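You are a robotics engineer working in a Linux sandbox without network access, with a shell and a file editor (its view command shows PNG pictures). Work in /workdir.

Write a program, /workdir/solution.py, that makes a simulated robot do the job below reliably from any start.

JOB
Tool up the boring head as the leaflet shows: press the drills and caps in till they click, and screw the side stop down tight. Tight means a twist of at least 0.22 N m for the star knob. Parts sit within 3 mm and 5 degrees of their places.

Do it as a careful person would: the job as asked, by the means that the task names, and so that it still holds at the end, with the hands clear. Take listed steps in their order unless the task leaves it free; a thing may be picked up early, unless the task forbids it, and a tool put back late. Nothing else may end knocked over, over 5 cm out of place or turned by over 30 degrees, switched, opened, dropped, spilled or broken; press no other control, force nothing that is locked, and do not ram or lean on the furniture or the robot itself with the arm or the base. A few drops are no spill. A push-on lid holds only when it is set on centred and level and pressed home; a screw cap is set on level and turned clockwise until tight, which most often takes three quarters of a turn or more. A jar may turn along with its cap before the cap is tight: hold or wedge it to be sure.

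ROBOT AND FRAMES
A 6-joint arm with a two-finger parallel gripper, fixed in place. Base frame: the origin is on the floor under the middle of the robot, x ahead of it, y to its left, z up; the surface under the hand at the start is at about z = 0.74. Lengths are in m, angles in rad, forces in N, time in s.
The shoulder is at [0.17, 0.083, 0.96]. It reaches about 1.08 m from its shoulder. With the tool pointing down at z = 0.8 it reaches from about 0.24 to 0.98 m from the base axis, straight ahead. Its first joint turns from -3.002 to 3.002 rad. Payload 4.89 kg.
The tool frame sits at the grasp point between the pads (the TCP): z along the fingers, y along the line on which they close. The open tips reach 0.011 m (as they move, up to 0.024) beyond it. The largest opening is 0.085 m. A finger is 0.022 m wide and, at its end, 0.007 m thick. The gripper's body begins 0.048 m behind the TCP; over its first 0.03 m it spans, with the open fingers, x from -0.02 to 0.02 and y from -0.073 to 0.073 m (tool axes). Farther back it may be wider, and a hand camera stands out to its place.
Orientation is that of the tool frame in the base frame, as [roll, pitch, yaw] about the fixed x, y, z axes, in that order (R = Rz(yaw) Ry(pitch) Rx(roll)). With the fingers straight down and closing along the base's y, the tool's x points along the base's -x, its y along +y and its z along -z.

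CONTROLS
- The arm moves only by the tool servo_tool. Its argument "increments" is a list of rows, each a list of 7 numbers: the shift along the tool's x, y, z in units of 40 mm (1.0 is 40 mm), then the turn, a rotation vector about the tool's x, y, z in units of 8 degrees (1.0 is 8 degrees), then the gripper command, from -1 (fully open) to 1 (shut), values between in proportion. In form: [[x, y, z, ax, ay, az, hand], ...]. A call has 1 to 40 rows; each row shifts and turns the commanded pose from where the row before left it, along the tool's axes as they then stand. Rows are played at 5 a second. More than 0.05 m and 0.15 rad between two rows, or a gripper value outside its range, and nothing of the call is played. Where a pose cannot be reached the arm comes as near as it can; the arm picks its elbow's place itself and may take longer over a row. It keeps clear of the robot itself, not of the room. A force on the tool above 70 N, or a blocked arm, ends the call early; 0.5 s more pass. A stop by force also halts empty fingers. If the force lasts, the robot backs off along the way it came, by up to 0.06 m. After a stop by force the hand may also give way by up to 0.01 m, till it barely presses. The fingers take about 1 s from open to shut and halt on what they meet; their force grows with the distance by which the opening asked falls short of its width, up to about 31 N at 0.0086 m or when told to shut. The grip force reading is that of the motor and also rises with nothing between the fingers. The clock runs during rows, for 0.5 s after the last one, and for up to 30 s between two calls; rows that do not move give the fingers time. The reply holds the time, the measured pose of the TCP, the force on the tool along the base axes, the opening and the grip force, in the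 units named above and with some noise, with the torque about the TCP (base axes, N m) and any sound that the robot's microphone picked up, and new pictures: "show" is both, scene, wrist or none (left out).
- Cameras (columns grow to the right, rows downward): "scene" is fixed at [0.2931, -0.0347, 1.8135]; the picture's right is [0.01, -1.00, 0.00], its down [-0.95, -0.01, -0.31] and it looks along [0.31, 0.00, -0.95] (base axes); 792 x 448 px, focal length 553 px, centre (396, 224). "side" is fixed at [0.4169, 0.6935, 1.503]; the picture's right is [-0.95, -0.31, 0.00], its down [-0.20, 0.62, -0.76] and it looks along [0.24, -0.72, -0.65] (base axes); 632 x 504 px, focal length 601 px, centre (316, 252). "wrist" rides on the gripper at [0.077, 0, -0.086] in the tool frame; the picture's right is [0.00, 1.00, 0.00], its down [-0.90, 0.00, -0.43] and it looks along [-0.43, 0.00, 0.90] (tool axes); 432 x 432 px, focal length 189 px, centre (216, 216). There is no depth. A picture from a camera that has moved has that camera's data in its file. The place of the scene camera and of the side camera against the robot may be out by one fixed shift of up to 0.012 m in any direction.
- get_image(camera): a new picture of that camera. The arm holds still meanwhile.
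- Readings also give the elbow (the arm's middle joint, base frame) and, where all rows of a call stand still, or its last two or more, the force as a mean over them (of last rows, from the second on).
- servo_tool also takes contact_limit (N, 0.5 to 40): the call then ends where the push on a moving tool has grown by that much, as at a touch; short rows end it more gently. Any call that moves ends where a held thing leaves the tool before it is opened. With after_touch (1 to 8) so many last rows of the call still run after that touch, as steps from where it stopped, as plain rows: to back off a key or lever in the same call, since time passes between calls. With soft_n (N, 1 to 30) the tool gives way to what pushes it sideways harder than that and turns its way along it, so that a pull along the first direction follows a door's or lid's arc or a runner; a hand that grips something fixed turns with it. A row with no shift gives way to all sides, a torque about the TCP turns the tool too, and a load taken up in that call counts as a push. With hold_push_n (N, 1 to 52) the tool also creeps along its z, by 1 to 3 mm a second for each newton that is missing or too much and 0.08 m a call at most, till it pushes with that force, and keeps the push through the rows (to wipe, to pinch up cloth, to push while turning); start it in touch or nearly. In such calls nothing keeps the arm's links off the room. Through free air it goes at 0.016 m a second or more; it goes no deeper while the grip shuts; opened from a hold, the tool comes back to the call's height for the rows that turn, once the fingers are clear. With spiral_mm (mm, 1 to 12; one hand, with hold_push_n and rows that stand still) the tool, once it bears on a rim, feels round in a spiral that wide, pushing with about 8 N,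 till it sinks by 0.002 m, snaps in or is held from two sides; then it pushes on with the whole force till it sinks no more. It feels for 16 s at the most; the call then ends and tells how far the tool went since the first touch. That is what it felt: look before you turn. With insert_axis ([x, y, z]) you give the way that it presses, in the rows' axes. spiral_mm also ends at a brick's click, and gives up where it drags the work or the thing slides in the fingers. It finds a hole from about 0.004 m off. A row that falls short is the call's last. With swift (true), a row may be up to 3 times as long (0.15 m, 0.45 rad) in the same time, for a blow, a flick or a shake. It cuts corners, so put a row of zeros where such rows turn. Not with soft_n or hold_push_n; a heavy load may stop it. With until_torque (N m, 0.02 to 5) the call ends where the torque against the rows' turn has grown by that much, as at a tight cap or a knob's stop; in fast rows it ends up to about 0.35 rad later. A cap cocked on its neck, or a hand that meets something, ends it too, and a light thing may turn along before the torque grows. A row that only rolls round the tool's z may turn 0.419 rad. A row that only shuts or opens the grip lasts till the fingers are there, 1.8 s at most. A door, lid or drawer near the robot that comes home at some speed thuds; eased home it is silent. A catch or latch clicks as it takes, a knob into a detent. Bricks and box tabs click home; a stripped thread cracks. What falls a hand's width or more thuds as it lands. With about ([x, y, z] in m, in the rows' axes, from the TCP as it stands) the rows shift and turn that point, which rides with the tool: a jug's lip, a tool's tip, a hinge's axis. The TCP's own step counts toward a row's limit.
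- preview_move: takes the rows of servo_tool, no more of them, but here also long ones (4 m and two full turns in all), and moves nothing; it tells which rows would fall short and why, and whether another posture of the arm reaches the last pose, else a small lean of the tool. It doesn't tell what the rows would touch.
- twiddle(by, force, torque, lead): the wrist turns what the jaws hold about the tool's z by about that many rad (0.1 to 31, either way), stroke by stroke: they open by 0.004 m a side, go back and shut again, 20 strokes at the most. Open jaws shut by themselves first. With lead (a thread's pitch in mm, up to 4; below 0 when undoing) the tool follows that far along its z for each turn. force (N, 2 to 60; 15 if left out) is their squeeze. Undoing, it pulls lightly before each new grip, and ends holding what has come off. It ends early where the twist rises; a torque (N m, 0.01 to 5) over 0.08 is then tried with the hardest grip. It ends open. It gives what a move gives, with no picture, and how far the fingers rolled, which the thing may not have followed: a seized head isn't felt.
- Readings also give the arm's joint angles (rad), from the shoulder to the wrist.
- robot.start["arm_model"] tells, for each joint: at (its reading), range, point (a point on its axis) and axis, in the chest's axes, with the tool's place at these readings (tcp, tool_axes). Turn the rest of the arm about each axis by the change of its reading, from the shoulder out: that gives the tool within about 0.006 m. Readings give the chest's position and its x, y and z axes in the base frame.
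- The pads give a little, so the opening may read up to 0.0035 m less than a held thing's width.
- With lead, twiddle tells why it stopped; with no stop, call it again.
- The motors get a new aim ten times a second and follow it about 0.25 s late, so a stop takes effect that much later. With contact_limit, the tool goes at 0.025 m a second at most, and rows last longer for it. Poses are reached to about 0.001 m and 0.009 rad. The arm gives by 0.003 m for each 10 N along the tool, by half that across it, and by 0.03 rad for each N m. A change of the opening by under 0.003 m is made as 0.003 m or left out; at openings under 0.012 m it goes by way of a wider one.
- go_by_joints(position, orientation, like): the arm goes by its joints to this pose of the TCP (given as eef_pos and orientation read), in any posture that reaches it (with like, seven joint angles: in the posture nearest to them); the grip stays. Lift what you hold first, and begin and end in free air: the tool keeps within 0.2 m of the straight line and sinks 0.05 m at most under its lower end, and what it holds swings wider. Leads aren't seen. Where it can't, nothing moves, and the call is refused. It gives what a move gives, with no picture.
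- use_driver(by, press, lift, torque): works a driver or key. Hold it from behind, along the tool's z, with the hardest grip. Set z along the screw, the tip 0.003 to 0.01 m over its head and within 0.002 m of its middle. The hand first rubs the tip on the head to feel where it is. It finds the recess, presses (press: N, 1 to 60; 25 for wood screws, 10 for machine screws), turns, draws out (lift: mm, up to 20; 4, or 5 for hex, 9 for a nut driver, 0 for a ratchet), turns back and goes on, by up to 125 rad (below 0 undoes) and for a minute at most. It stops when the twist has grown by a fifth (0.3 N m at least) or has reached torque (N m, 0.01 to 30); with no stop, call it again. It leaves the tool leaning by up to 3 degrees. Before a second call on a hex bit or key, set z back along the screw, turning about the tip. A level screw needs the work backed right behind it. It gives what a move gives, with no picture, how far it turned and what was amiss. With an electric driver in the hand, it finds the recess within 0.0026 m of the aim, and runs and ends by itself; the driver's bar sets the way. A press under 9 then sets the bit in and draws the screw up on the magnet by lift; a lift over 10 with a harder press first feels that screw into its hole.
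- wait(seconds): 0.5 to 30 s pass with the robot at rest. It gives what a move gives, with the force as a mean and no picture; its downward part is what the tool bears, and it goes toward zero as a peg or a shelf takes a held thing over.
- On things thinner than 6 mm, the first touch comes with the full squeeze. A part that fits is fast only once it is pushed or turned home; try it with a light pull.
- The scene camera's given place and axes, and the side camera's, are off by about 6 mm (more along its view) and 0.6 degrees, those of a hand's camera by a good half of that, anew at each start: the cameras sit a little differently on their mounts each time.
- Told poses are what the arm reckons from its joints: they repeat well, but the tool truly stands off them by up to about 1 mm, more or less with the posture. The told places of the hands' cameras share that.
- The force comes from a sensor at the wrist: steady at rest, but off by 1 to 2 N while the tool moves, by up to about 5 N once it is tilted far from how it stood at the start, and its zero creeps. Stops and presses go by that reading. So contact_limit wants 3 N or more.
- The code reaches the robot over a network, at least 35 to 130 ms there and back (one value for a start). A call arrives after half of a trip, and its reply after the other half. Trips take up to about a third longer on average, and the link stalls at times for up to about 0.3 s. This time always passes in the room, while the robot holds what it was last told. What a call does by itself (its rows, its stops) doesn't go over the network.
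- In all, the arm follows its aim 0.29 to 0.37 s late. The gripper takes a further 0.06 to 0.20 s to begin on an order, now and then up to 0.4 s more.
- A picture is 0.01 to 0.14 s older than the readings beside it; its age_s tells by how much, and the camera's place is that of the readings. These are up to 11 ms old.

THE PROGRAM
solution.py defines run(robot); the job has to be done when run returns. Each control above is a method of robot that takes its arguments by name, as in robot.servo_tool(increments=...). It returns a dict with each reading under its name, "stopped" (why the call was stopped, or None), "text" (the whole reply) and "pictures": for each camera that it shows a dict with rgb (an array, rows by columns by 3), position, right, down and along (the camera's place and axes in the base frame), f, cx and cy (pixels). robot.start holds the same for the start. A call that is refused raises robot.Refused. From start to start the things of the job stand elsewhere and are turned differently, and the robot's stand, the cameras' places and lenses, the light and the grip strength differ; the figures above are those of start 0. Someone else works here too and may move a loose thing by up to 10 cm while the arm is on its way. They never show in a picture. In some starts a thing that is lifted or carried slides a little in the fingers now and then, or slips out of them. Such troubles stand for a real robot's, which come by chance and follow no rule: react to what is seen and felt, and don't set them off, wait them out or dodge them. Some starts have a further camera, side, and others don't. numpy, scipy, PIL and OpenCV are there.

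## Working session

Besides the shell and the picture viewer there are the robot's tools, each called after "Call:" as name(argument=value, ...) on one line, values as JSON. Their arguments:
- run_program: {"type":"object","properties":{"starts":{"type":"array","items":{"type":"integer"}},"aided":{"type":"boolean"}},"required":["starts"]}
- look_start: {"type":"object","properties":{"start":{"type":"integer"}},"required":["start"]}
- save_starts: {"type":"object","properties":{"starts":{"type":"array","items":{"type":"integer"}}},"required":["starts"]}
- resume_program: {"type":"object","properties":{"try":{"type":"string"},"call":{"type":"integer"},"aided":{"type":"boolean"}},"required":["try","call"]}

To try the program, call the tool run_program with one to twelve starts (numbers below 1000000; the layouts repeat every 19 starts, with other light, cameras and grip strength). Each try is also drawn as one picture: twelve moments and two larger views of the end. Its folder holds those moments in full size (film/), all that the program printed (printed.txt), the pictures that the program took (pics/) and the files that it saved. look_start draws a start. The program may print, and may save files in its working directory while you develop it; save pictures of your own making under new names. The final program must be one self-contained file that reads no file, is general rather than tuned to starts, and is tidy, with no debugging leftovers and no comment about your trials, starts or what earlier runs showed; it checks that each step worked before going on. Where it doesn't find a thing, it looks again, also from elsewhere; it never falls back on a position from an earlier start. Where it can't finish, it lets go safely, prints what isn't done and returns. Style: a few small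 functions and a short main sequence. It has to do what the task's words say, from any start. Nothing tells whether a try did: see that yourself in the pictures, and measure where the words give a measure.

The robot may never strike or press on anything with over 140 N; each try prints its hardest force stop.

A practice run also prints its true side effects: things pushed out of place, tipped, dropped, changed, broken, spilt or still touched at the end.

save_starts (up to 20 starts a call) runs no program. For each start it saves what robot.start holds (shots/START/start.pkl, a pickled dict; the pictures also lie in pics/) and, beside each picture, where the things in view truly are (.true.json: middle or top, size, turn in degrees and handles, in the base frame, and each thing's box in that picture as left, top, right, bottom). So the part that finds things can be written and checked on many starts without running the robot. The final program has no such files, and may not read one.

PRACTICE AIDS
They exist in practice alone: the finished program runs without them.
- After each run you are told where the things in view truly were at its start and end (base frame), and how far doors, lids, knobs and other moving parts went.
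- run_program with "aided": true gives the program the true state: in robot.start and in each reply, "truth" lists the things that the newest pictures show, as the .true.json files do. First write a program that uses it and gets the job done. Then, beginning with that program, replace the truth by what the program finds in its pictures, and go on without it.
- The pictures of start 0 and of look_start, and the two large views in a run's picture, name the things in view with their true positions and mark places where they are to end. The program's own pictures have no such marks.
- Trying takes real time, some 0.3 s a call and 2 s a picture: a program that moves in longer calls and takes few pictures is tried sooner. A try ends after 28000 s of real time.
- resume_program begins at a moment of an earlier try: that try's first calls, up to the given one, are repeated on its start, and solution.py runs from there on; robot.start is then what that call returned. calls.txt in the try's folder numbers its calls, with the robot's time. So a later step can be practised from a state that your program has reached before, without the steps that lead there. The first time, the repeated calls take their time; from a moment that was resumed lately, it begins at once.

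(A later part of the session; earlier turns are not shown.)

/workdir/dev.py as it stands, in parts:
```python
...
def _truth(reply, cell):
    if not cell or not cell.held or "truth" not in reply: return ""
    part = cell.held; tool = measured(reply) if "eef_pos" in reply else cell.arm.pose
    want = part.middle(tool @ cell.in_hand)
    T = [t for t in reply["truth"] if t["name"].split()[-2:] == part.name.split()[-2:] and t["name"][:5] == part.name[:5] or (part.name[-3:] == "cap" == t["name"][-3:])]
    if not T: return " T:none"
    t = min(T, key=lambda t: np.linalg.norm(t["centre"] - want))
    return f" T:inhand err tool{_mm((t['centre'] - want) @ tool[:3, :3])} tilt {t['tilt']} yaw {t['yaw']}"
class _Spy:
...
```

```bash
cd /workdir; sed -n '480,530p' runs/025_start148/dev.txt | grep -vE "^>|pic" | cut -c1-230 | sed 's/T:inhand err tool/T/'; grep -nE "70 N|force on the tool|exceed|blocked" runs/025_start148/dev.txt | cut -c1-220 | head
```

```text
  294 servo n=1  t=863 p=[0.7197, 0.3049, 0.8848] err=[-0.6, 0.5, 0.4] a=0.005 gap=0.0 F=[0, 0, -1] row 1: the held thing left the tool; the commanded pose is now the measured one  T[0.1, -3.5, 29.7] tilt 0 yaw -17
< bring TROUBLE the star knob has slipped
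Try 2: the star knob has slipped.
  295 servo n=1  t=863 p=[0.7196, 0.3047, 0.8847] err=[-0.1, -0.2, -0.1] a=0.000 gap=0.0 F=[0, 0, -1] row 1: the held thing left the tool; the commanded pose is now the measured one  T[-0.1, -3.3, 29.6] tilt 0 yaw 
  296 servo n=1  t=864 p=[0.7196, 0.3048, 0.8846] err=[0.0, 0.1, -0.1] a=0.000 gap=0.0 F=[0, 0, -1]   T[-0.1, -3.4, 29.5] tilt 0 yaw -17.0
  297 servo n=2  t=865 p=[0.7194, 0.3046, 0.945] err=[-0.2, -0.1, 0.3] a=0.002 gap=0.0 F=[0, -1, -1]  
  298 servo n=3  t=866 p=[0.7734, 0.3298, 0.9171] err=[0.0, 0.3, -0.0] a=0.004 gap=77.9 F=[0, 0, 0]  
  300 servo n=2  t=870 p=[0.7717, 0.327, 0.9082] err=[0.5, 0.4, -0.5] a=0.003 gap=85.1 F=[1, 0, -1]  
  302 servo n=11  t=873 p=[0.7198, 0.2907, 0.8922] err=[-0.1, -0.0, 0.1] a=0.001 gap=85.1 F=[0, -1, -1]  
< settle 0.2077 (array([0.7216, 0.3077, 0.8304]), 68)
  304 servo n=19  t=881 p=[0.5764, 0.4477, 0.9178] err=[-0.4, 0.4, -0.3] a=0.001 gap=85.1 F=[0, -1, -1]  
  306 servo n=10  t=884 p=[0.5876, 0.3736, 0.8938] err=[-0.2, 0.4, -0.2] a=0.005 gap=85.1 F=[0, -1, -1]  
  308 servo n=5  t=886 p=[0.6557, 0.442, 0.9219] err=[-0.4, 0.6, -0.7] a=0.006 gap=85.1 F=[1, -1, -1]  
  310 servo n=10  t=889 p=[0.6622, 0.3627, 0.9177] err=[0.2, 0.6, -0.4] a=0.004 gap=85.1 F=[0, 0, -1]  
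< search_head 1.0 (array([0.7218, 0.3039, 0.8318]), 0)
< locate  (array([0.7218, 0.3039, 0.8318]), 0)
< last=True leans 0 0 width 36.3 open 52.3 goal [0.7213 0.303  0.8233] cpu 0.0
  312 servo n=18  t=902 p=[0.7201, 0.3051, 0.8942] err=[-0.2, 0.7, -0.2] a=0.003 gap=52.5 F=[0, -1, 0]  
< still_there 1.0 (array([0.7218, 0.3039, 0.8318]), 0)
  314 servo n=1 {'contact_limit': 8} t=904 p=[0.7207, 0.304, 0.8544] err=[0.4, -0.4, -0.0] a=0.003 gap=52.5 F=[0, -1, -1]  
  315 servo n=1  t=906 p=[0.7208, 0.3037, 0.8545] err=[0.5, -0.7, 0.1] a=0.004 gap=36.3 F=[0, -4, 0]  
  316 servo n=1  t=906 p=[0.7191, 0.3032, 0.8674] err=[-1.2, -1.2, -17.0] a=0.014 gap=36.0 F=[6, -3, -35]   T[-1.5, -1.9, 12.7] tilt 0 yaw -17.0
  317 servo n=3 {'contact_limit': 12} t=908 p=[0.722, 0.3045, 0.9003] err=[0.7, 0.9, 8.3] a=0.063 gap=0.0 F=[1, -1, -1] row 2: the held thing left the tool; the commanded pose is now the measured one  T[2.2, -2.3, 
< bring TROUBLE the held thing left the tool
Try 3: the held thing left the tool.
  318 servo n=1  t=909 p=[0.722, 0.3046, 0.9004] err=[0.0, 0.1, 0.1] a=0.000 gap=0.0 F=[1, -1, -1]   T[2.2, -2.4, 45.7] tilt 0 yaw -17.0
  319 servo n=2  t=910 p=[0.7217, 0.3046, 0.9603] err=[-0.3, 0.1, 0.0] a=0.000 gap=0.0 F=[1, -1, -1]  
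  320 servo n=3  t=911 p=[0.7753, 0.3291, 0.9165] err=[-0.3, -0.1, -0.6] a=0.005 gap=77.5 F=[0, -1, -1]  
  322 servo n=2  t=914 p=[0.772, 0.3266, 0.9164] err=[0.3, 0.0, 0.2] a=0.004 gap=85.1 F=[1, -1, -1]  
556:  338 servo n=1  t=953 p=[0.7374, 0.3021, 0.8687] err=[0.1, 1.9, -14.3] a=0.030 gap=28.4 F=[4, 5, 2] row 1: the force on the tool passed its limit at 70 N (the readings are from after the stop); the commanded pose is
668:  401 servo n=1  t=1092 p=[0.738, 0.3016, 0.8676] err=[0.7, 1.4, -15.4] a=0.029 gap=28.4 F=[2, 2, 1] row 1: the force on the tool passed its limit at 70 N (the readings are from after the stop); the commanded pose is
965:  569 servo n=1  t=1469 p=[0.7378, 0.3017, 0.8689] err=[0.5, 1.5, -14.1] a=0.013 gap=28.4 F=[1, 1, -1] row 1: the force on the tool passed its limit at 70 N (the readings are from after the stop); the commanded pose 
1009:      TEXT chest axes: [[1.0, 0.0, 0.0], [0.0, 1.0, 0.0], [0.0, 0.0, 1.0]] | stops so far: 3, the hardest at 70 N
```

```bash
cd /workdir && cat /tmp/bash_jobs.1000/507fd53a0b72/rc; tail -c 5000 /tmp/bash_jobs.1000/507fd53a0b72/stdout; tail -5 /tmp/bash_jobs.1000/507fd53a0b72/stderr; wc -l src/*
```

```text
0 of 119 []
[27.1 23.   1.2] [8.17651636 8.58383819 0.38507389]
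scale [421. 433. 500. 576.] mid [[-0.16 -0.18]
 [-0.01 -0.01]
 [ 0.17  0.2 ]] eef [[-0.57 -0.51]
 [-0.31 -0.04]
 [-0.1   0.37]]
   91 src/a_base.py
  149 src/b_arm.py
  118 src/c_pic.py
  247 src/d_things.py
   74 src/e_head.py
  161 src/f_cell.py
  127 src/g_survey.py
  111 src/h_plan.py
  334 src/i_do.py
 1412 total
```

```bash
cd /workdir && cat src/a_base* src/b_arm* src/i_do*
```

```text
"""Tools up the boring head as its leaflet shows: six drills, two caps, the side stop and its knob.

Poses are 4 x 4 matrices in the base frame. Lengths are in m, angles in rad, forces in N.
"""
from collections import namedtuple
from functools import cache
from itertools import chain, groupby, islice, product
from operator import itemgetter

import cv2
import numpy as np
from scipy import ndimage
from scipy.optimize import least_squares, linear_sum_assignment, minimize
from scipy.spatial.transform import Rotation

TABLE = 0.74
UP = np.array([0.0, 0.0, 1.0])
DEG = np.pi / 180
first = itemgetter(0)


class Trouble(Exception):
    """A step did not work."""


# ---------------------------------------------------------------- poses

def shift(x=0.0, y=0.0, z=0.0):
    pose = np.eye(4)
    pose[:3, 3] = x, y, z
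    return pose


def turn(x=0.0, y=0.0, z=0.0):
    pose = np.eye(4)
    pose[:3, :3] = cv2.Rodrigues(np.array([x, y, z], float))[0]
    return pose


def flat(x, y, yaw, z=TABLE):
    return shift(x, y, z) @ turn(z=yaw)


def inverse(pose):
    return np.linalg.inv(pose)


def apply(pose, points):
    return np.asarray(points, float) @ pose[:3, :3].T + pose[:3, 3]


def yaw_of(pose):
    return np.arctan2(pose[1, 0], pose[0, 0])


def tilt_of(pose):
    return np.arccos(np.clip(pose[..., 2, 2], -1, 1))


def wrap(angle):
    return (angle + np.pi) % (2 * np.pi) - np.pi


def apart(a, b):
    """The distance and the angle between two poses."""
    cosine = (np.trace(a[:3, :3].T @ b[:3, :3]) - 1) / 2
    return np.linalg.norm(a[:3, 3] - b[:3, 3]), np.arccos(np.clip(cosine, -1, 1))


def distance(a, b):
    """The level distance between two points."""
    return np.linalg.norm((a - b)[:2])


def raised(pose, height):
    return shift(z=height) @ pose


def upright(pose):
    return pose[2, 2] > 0.97


def hand(heading, lean=0.0):
    """The tool pointing down with its camera looking along heading; lean swings the fingers that way."""
    return turn(z=heading) @ turn(y=np.pi - lean)


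def grid(*ranges):
    """The points of a box that is given as (from, to, count) for each axis."""
    return np.array(list(product(*(np.linspace(*r) for r in ranges))))


# ---------------------------------------------------------------- the arm and the room it needs

OPEN = 0.085
CAMERA = shift(0.077, 0, -0.086) @ turn(y=-25.4 * DEG) @ turn(z=np.pi / 2)


def tip_reach(gap):
    """How far the fingertips reach beyond the TCP."""
    return np.sqrt(0.0572 ** 2 - (gap / 2 - 0.005) ** 2) - 0.033


@cache
def hand_spheres(gap):
    """Spheres (x, y, z, radius) in the tool frame that fill the hand."""
    tip, inner = tip_reach(gap), gap / 2
    knuckle = np.array([0, inner + 0.025, tip - 0.052])
    heel = np.array([0, 0.056 + gap * 0.13, -0.066 - gap * 0.27])
    finger = [(grid((-0.011, 0.011, 5), (inner, inner + 0.007, 2), (tip - 0.038, tip, 8)), 0.0),
              (grid((-0.007, 0.007, 4), (inner + 0.013, inner + 0.013, 1), (tip - 0.04, tip - 0.006, 8)), 0.0),
              (grid((-0.007, 0.007, 3), (inner + 0.009, inner + 0.009, 1), (tip - 0.055, tip - 0.045, 2)), 0.007),
              (np.linspace(knuckle, heel, 6) + [0.007, 0, 0], 0.0075),
              (np.linspace(knuckle, heel, 6) - [0.007, 0, 0], 0.0075),
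              (grid((-0.012, 0.012, 3), (inner * 0.7 + 0.012, inner * 0.7 + 0.012, 1), (-0.06, -0.045, 2)), 0.008)]
    body = [(grid((-0.009, 0.009, 2), (-0.03, 0.03, 5), (-0.1, -0.064, 3)), 0.014),
            (grid((0, 0, 1), (0, 0, 1), (-0.26, -0.125, 6)), 0.043),
            (grid((-0.04, -0.04, 1), (-0.007, 0.007, 2), (-0.112, -0.096, 2)), 0.018),
            (np.linspace([0.045, 0, -0.118], [0.082, 0, -0.1], 3), 0.02)]
    pieces = finger + [(points * [1, -1, 1], radius) for points, radius in finger] + body
    return np.vstack([np.column_stack([points, np.full(len(points), radius)]) for points, radius in pieces])


def clearance(spheres, blocks):
    """The least distance from spheres to upright blocks: rows of x, y, yaw, half sizes, rounding, top."""
    x, y, yaw, half_x, half_y, rounding, top = np.float32(blocks).T[:, :, None]
    spheres = np.float32(spheres)
    dx, dy = spheres[:, 0] - x, spheres[:, 1] - y
    u = np.abs(dx * np.cos(yaw) + dy * np.sin(yaw)) - half_x
    v = np.abs(dy * np.cos(yaw) - dx * np.sin(yaw)) - half_y
    side = np.sqrt(np.maximum(u, 0) ** 2 + np.maximum(v, 0) ** 2) + np.minimum(np.maximum(u, v), 0) - rounding
    over = spheres[:, 2] - top
    distance = np.sqrt(np.maximum(side, 0) ** 2 + np.maximum(over, 0) ** 2) + np.minimum(np.maximum(side, over), 0)
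    return (distance - spheres[:, 3]).min()


def measured(reply):
    pose = shift(*reply["eef_pos"])
    pose[:3, :3] = Rotation.from_euler("xyz", reply["orientation"]).as_matrix()
    return pose


class Arm:
    """Plays poses as rows, and knows which poses can be reached."""

    def __init__(self, robot):
        self.robot, self.reply = robot, robot.start
        self.aim, self.gap, self.sounds = measured(robot.start), OPEN, []
        model = robot.start["arm_model"]
        points, axis = np.array(model["point"]), np.array(model["axis"][1])
        spans = [b - a - (b - a) @ axis * axis for a, b in zip(points[2:4], points[3:5])]
        self.upper, self.fore = np.linalg.norm(spans, axis=1)
        self.offset = (points[5] - points[0]) @ axis
        self.shoulder = points[0] + robot.start["chest position"]
        self.wrist, self.length = 0.1, 0.242

    @property
    def pose(self):
        return measured(self.reply)

    def bearing(self, point):
        return np.arctan2(point[1] - self.shoulder[1], point[0] - self.shoulder[0])

    def links(self, pose):
        """Spheres that fill the wrist and forearm at this pose; None if it is out of reach."""
        centre = pose[:3, 3] - self.length * pose[:3, 2]
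        radius = np.linalg.norm((centre - self.shoulder)[:2])
        if radius < 0.28:
            return None
        pan = self.bearing(centre) - np.arcsin(self.offset / radius)
        normal = np.array([-np.sin(pan), np.cos(pan), 0])
        back = np.cross(normal, pose[:3, 2])
        if np.linalg.norm(back) < 0.5:
            return None
        back /= np.linalg.norm(back)
        joint = centre + self.wrist * back
        span = joint - self.offset * normal - self.shoulder
        far = np.linalg.norm(span)
        roll = np.arctan2(back @ pose[:3, 1], back @ pose[:3, 0])
        if not 0.26 < far < self.upper + self.fore - 0.008 or abs(roll) > 2.95:
            return None
        along = (self.upper ** 2 - self.fore ** 2 + far ** 2) / (2 * far)
        elbow = self.shoulder + (along * span + np.sqrt(self.upper ** 2 - along ** 2) * np.cross(span, normal)) / far
        spine = np.vstack([centre - 0.02 * pose[:3, 2], np.linspace(joint, joint - 0.14 * normal, 4),
                           centre + 0.05 * back, np.linspace(self.shoulder + span, elbow, 6)])
        return np.column_stack([spine, np.full(len(spine), 0.065)])

    def room(self, pose, gap, blocks, load=()):
        """The clearance of hand, load and arm at this pose; negative if it can't be taken."""
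        links = self.links(pose)
        if links is None:
            return -1.0
        spheres = np.vstack([hand_spheres(round(gap, 3)), np.reshape(load, (-1, 4))])
        spheres[:, :3] = apply(pose, spheres[:, :3])
        return clearance(np.vstack([spheres, links]), blocks)

    def between(self, start, end, step=0.04):
        """Poses on a straight line; the hand spins the way that its last joint allows."""
        def split(pose):
            axis = np.cross(-UP, pose[:3, 2])
            tilt = axis * np.arccos(np.clip(-pose[2, 2], -1, 1)) / max(np.linalg.norm(axis), 1e-9)
            centre = pose[:3, 3] - self.length * pose[:3, 2]
            pan = self.bearing(centre) - np.arcsin(min(1, self.offset / np.linalg.norm((centre - self.shoulder)[:2])))
            return np.r_[pose[:3, 3], tilt, pan + wrap(yaw_of(turn(*-tilt) @ pose @ inverse(hand(0))) - pan)]
        a, b = split(start), split(end)
        if apart(start, end)[1] < 0.3:
            b[6] = a[6] + wrap(b[6] - a[6])
        count = int(np.ceil(max(np.linalg.norm(b[:3] - a[:3]) / step, np.linalg.norm(b[3:] - a[3:]) / 0.11, 1)))
        return [shift(*v[:3]) @ turn(*v[3:6]) @ hand(v[6]) for v in np.linspace(a, b, count + 1)[1:]]

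    def note(self, reply):
        self.reply = reply
        if reply.get("heard"):
            self.sounds.append(reply["heard"])
        return reply["stopped"] or ("out of reach" if "out of reach" in reply["text"] else None)

    def play(self, poses, **options):
        """Runs through the poses. Returns why it was stopped, or None."""
        for index in range(0, len(poses), 40):
            rows = []
            for pose in poses[index:index + 40]:
                step, self.aim = inverse(self.aim) @ pose, pose
                spin = Rotation.from_matrix(step[:3, :3]).as_rotvec()
                rows.append(np.r_[step[:3, 3] / 0.04, spin / (8 * DEG), 1 - 2 * self.gap / OPEN].tolist())
            stopped = self.note(self.robot.servo_tool(increments=rows, **options))
            if stopped:
                self.aim = self.pose
                return stopped
        return None

    def line(self, end, step=0.04, **options):
        return self.play(self.between(self.aim, end, step), **options)

    def grip(self, gap):
        """Sets the opening and returns what it reads."""
        self.gap = min(gap, OPEN)
        if self.play([self.aim]):
            self.play([self.aim])
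        return self.reply["finger_gap"]



# ---------------------------------------------------------------- looking closely at a part

def refit(cell, part, pose, pictures, turns=1):
    """Slides a part to where it best fits several pictures. The stop's outline is nearly square:
    its hole tells which of these quarter turns is right, and exactly where it is."""
    views = masked(pictures, part.paint, cell.others(part))
    if part.shape is not STOP or not upright(pose):
        return fit(part, pose, views, 0.002)
    options = []
    for k in range(turns):
        score, turned = fit(part, moved(part, pose, 0, 0, k * np.pi / 2), views, 0.002)
        hole, offset = hole_offset(pictures, apply(turned, BLOCK * UP), 0.0043)
        options.append((hole, score, shift(*offset / 2) @ turned))
    return max(options, key=first)[1:]


def adopt(cell, part, pose):
    """Gives a part its pose; in a slot or a chuck that is known exactly."""
    seats = [seat for seat in cell.slots + cell.chucks() if part.pin and upright(pose)
             and distance(seat[:3, 3], pose[:3, 3]) < 0.005 and pose[2, 3] < seat[2, 3] + 0.005]
    part.pose, part.seated = (seats[0], True) if seats else (pose, False)


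def settle(cell, part, pictures, poses):
    """Gives a part the pose, near one of these, that best fits several pictures. Returns how well it fits."""
    found = [refit(cell, part, pose, pictures, turns=4) for pose in poses]
    score, pose = max(found, key=lambda one: one[0] - part.doubt(one[1]))
    if score - part.doubt(pose) < 0.8:
        centre, likely = part.pieces(pose)[part.handle].mean(0), [pose for _, pose in found]
        score, pose = fit_freely(part, centre, pictures, cell.others(part), cell.blocks(part), likely)
        if part.shape is STOP and upright(pose):
            pose = refit(cell, part, pose, pictures, turns=4)[1]
    adopt(cell, part, pose)
    return score


def update_neighbours(cell, part, picture):
    """Other loose parts nearby may have been moved too."""
    for other in cell.others(part):
        if other.ways and not other.seated and distance(other.middle(), part.middle()) < 0.18:
            other.pose = (sight(cell, other, picture, other.middle()) + [other.pose])[0]


def look_closely(cell, part):
    """Looks from two sides at where a part should be. Returns how well it shows there, and the pictures."""
    expected, heading = part.middle(), cell.arm.bearing(part.middle()) + 0.8 * len(part.misses)
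    steep = cell.look(expected, heading, 0, 0.17)
    found = sight(cell, part, steep, expected)
    if not found and shows([steep], part, part.pose) - part.doubt(part.pose) > 0.4:
        found = [part.pose]
    if not found or distance(part.middle(found[0]), expected) > 0.025:
        part.misses.append(part.pose)
        part.pose = found[0] if found else None
        return 0, []
    part.pose = found[0]
    update_neighbours(cell, part, steep)
    pictures = [steep, cell.look(part.middle(), heading + 1, 0.6, 0.17)]
    slots = cell.vacant(cell.slots, part) if part.pin else []
    poses = [pose for pose in found[:5] + slots if distance(part.middle(pose), part.middle()) < 0.035]
    return settle(cell, part, pictures, poses), pictures


def against_head(cell, part):
    return (clearance(part.spheres(part.pose), cell.head.blocks()) < 0.012
            and apply(inverse(cell.head.pose), part.middle())[0] < 0.035)


def search_head(cell, part, pictures):
    """Whether a part has got onto the head or against it; if so, it is given its pose."""
    others, pictures = cell.others(part), pictures + cell.head_views()
    places = apply(cell.head.pose, grid((-0.08, 0.04, 31), (-0.25, 0.2, 113), (0.008, 0.1, 24)))
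    likely = cell.vacant(cell.chucks(), part) + [pose for pose in (part.pose, cell.goal) if pose is not None]
    centre = densest(masked(pictures, part.paint, others), places)
    score, pose = fit_freely(part, centre, pictures, others, cell.blocks(part), likely)
    if score + part.leeway() / 2 < 0.33:
        return False
    adopt(cell, part, pose)
    return True


def locate(cell, part):
    """Finds out exactly how a loose part rests, wherever it has got to. Returns close pictures of it, if any."""
    for _ in range(5):
        if part.pose is not None and part.doubt(part.pose) > 0.35:
            part.pose = None
        score, pictures = (0, []) if part.pose is None else look_closely(cell, part)
        if score < 0.85 and (part.pose is None or against_head(cell, part)) and search_head(cell, part, pictures):
            return []
        if score + part.leeway() > 0.6:
            return pictures
        if pictures or part.pose is None:
            part.misses.append(part.pose)
        if part.pose is None:
            seek(cell, part)
    raise Trouble(f"the {part.name} could not be made out")


def still_there(cell, part, earlier):
    """A last look before the fingers go down."""
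    picture = cell.picture()
    if part.seated or not earlier:
        return against_head(cell, part) or shows([picture], part.bit or part, part.pose) > 0.1
    here = shows([picture], part, part.pose)
    best, pose = fit(part, part.pose, masked([picture], part.paint, cell.others(part)), 0.002)
    if here + part.leeway() < 0.05 or best > max(here + 0.25, 0.7) and distance(part.middle(pose), part.middle()) > 0.006:
        return False
    if here > 0.7:
        part.pose = refit(cell, part, part.pose, earlier + [picture])[1]
    return True


# ---------------------------------------------------------------- taking parts and setting them down

STIFFNESS, TRIES = 2500, 16


def headroom(part, tool):
    """How far the hand has to rise for its fingertips to be above a part."""
    return np.clip(part.points()[:, 2].max() + 0.036 - tool[2, 3], 0.04, 0.08)


def descend(arm, tool, force=8):
    """Goes straight down to a pose, or till it touches. Returns by how much it fell short."""
    arm.aim = arm.pose
    arm.line(tool, contact_limit=force)
    return arm.pose[2, 3] - tool[2, 3]


def rise(arm, height):
    arm.line(raised(arm.aim, height))
    arm.aim = arm.pose


def take(cell, part, move, earlier):
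    arm = cell.arm
    arm.gap = move.opening
    cell.travel(raised(part.pose @ move.grip, headroom(part, part.pose @ move.grip)))
    there, part.seated = still_there(cell, part, earlier), False
    if not there:
        raise Trouble(f"the {part.name} is not where it was")
    if descend(arm, part.pose @ move.grip) > 0.002:
        raise Trouble(f"the fingers met something beside the {part.name}")
    cell.width = arm.grip(0)
    cell.held, cell.in_hand, cell.goal = part, inverse(arm.pose) @ part.pose, part.pose
    if not move.width - 0.008 < cell.width < move.width + 0.004:
        raise Trouble(f"the {part.name} is not properly in the fingers")


def feel_in(arm):
    """Feels round for the hole and pushes the part into it."""
    arm.play([arm.aim] * 3, hold_push_n=12, spiral_mm=4, insert_axis=(-arm.aim[2, :3]).tolist())
    push = max(arm.reply["wrist_force"][2], 0) / STIFFNESS
    arm.aim = raised(arm.pose, -push)
    arm.line(raised(arm.aim, push))


def put(cell, goal, into):
    """Lifts the held part, carries it to a pose and lowers it till it rests there; into: a hole has to be found."""
    arm, part, tool = cell.arm, cell.held, goal @ inverse(cell.in_hand)
    rise(arm, 0.03)
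    cell.check_hold()
    cell.goal = goal
    cell.travel(raised(tool, 0.05 if part.shape is STOP and into else 0.03))
    for enough in [0.0045] + 3 * [0.011 if part.pin else 0.0075]:
        short = descend(arm, raised(tool, -0.002))
        cell.check_hold()
        if short < enough or not into:
            return
        feel_in(arm)
    raise Trouble(f"the {part.name} did not go in")


def let_go(cell, pose, seated):
    """Opens the fingers a little and notes where the part is left."""
    part, cell.held = cell.held, None
    part.pose, part.seated = pose, seated
    cell.arm.grip(cell.arm.reply["finger_gap"] + RELEASE)


def bring(cell, part, goals, most_lean=MOST_LEAN):
    """Takes a part to one of the goals, regripping it on the way if need be. The open fingers stay round it."""
    for _ in range(6):
        try:
            earlier = [] if part.seated and not against_head(cell, part) else locate(cell, part)
            move, last = next_move(cell, part, goals, most_lean)
            take(cell, part, move, earlier)
        except Trouble:
            part.misses.append(part.pose)
            part.seated = False
            raise
        part.misses.clear()
        slots = [slot for slot in cell.slots if apart(slot, move.goal)[0] < 0.004]
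        put(cell, move.goal, last or bool(slots))
        let_go(cell, slots[0] if slots else move.goal, last or bool(slots))
        if last:
            return
        rise(cell.arm, headroom(part, cell.arm.pose))
    raise Trouble(f"the {part.name} could not be got hold of")


# ---------------------------------------------------------------- when something goes wrong

def set_down(cell):
    """Lowers the held part till it touches: where it came from if it is still over that, else on the open bench."""
    arm, part = cell.arm, cell.held
    pose, cell.width = part.pose, arm.reply["finger_gap"]
    if distance(part.middle(arm.pose @ cell.in_hand), part.middle()) > 0.005:
        rise(arm, 0.03 + SLIDE)
        pose = min(aside(cell, part, arm.pose @ cell.in_hand),
                   key=lambda pose: strain(arm, raised(pose, 0.01) @ inverse(cell.in_hand), cell.width, cell.blocks()))
        cell.travel(raised(pose, 0.03 + SLIDE) @ inverse(cell.in_hand))
    descend(arm, raised(arm.pose, -0.036 - SLIDE), 5)
    let_go(cell, pose, False)
    rise(arm, 0.07)


def find_fallen(cell):
    """Looks down from above for the part that has left the fingers; unseen, it may be in the hole below them."""
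    arm, part = cell.arm, cell.held
    below = part.middle(arm.pose @ cell.in_hand)
    part.pose = cell.held = None
    rise(arm, 0.06)
    arm.gap = OPEN
    picture = cell.look(np.r_[below[:2], TABLE + 0.14], arm.bearing(below), 0, 0.13)
    found = sight(cell, part, picture)
    if found:
        part.pose = found[0]
    elif distance(below, part.middle(cell.goal)) < 0.01:
        adopt(cell, part, cell.goal)


def recover(cell):
    """Gets the hand empty and clear."""
    arm = cell.arm
    arm.aim = arm.pose
    if cell.held is None:
        rise(arm, 0.05)
    elif arm.grip(0) > 0.003:
        set_down(cell)
    else:
        find_fallen(cell)


def persist(cell, step, *arguments):
    for attempt in range(TRIES):
        try:
            if attempt:
                recover(cell)
            return step(cell, *arguments)
        except Trouble as trouble:
            print(f"Try {attempt + 1}: {trouble}.")
    raise Trouble(f"{TRIES} tries failed")


def withdraw(cell):
    """Lowers whatever is still held till it rests, lets go of it and lifts the hand clear."""
    arm = cell.arm
    if cell.held and arm.reply["finger_gap"] > 0.003:
        descend(arm, raised(arm.pose, TABLE + 0.02 - arm.pose[2, 3]), 5)
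        let_go(cell, None, False)
    arm.aim = arm.pose
    rise(arm, max(TABLE + 0.26 - arm.pose[2, 3], 0))


# ---------------------------------------------------------------- the job

def press(cell, part, force):
    """Presses on a part's top with the shut fingers. Returns how far the top stands above its due height."""
    arm, blocks = cell.arm, cell.blocks(part)
    top = apply(part.pose, np.vstack(part.shape)[:, 2].max() * UP)
    tool = min(spins(shift(*top + tip_reach(0) * UP) @ hand(0)),
               key=lambda pose: strain(arm, pose, 0, blocks) + 0.1 * apart(pose, arm.aim)[1])
    arm.grip(0)
    cell.travel(raised(tool, 0.015))
    descend(arm, raised(tool, -0.005 - force / 1300), force)
    proud = arm.pose[2, 3] - tool[2, 3]
    arm.line(raised(tool, 0.015))
    return proud


def fit_pin(cell, part, chuck):
    """Sets a drill or cap into a chuck and presses it in till it clicks."""
    arm = cell.arm
    arm.sounds.clear()
    bring(cell, part, spins(cell.chucks()[chuck - 1]))
    rise(arm, headroom(part, arm.pose))
    for force in (25, 40):
        if "snap" in str(arm.sounds) or abs(press(cell, part, force)) > 0.006:
            break
    if "snap" not in str(arm.sounds):
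        raise Trouble(f"the {part.name} did not click")


def fit_stop(cell, stop):
    """Sets the side stop over the stud and its pin, with the fence towards the chucks."""
    bring(cell, stop, [cell.head.pose @ shift(*STUD)])
    rise(cell.arm, 0.05)
    pictures = [cell.picture()]
    if shows(pictures, stop, stop.pose) < max(0.4, shows(pictures, stop, raised(stop.pose, 0.009))):
        raise Trouble("the side stop is not down on the head")


def fit_knob(cell, knob):
    """Sets the star knob on the stud and screws it down till it is tight on the stop."""
    arm = cell.arm
    bring(cell, knob, spins(cell.head.pose @ shift(*STUD[:2], STUD_TOP - 0.0075)), most_lean=DEG)
    rise(arm, 0.004)
    tight = any("twist" in str(arm.note(cell.robot.twiddle(by=31, force=15, torque=0.3, lead=1.25))) for _ in range(4))
    arm.aim, arm.gap = arm.pose, arm.reply["finger_gap"]
    rise(arm, 0.04)
    knob.pose = raised(knob.pose, DECK + BLOCK - STUD_TOP + 0.0075)
    if not tight or abs(press(cell, knob, 4)) > 0.004:
        raise Trouble("the star knob is not tight on the stop")


LEAFLET = [("thick black drill", fit_pin, 1), ("thick orange drill", fit_pin, 8),
           ("medium orange drill", fit_pin, 2), ("medium black drill", fit_pin, 7),
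           ("thin orange drill", fit_pin, 4), ("thin black drill", fit_pin, 5),
           ("first cap", fit_pin, 3), ("second cap", fit_pin, 6), ("side stop", fit_stop), ("star knob", fit_knob)]


def run(robot):
    cell, to_do = Cell(robot), [name for name, *_ in LEAFLET]
    try:
        persist(cell, survey)
        for name, step, *where in LEAFLET:
            persist(cell, step, cell.parts[name], *where)
            to_do.remove(name)
        print("The head is tooled up.")
    except (Trouble, robot.Refused) as trouble:
        print(f"Stopped: {trouble}. Not fitted: {', '.join(to_do)}.")
    withdraw(cell)
```

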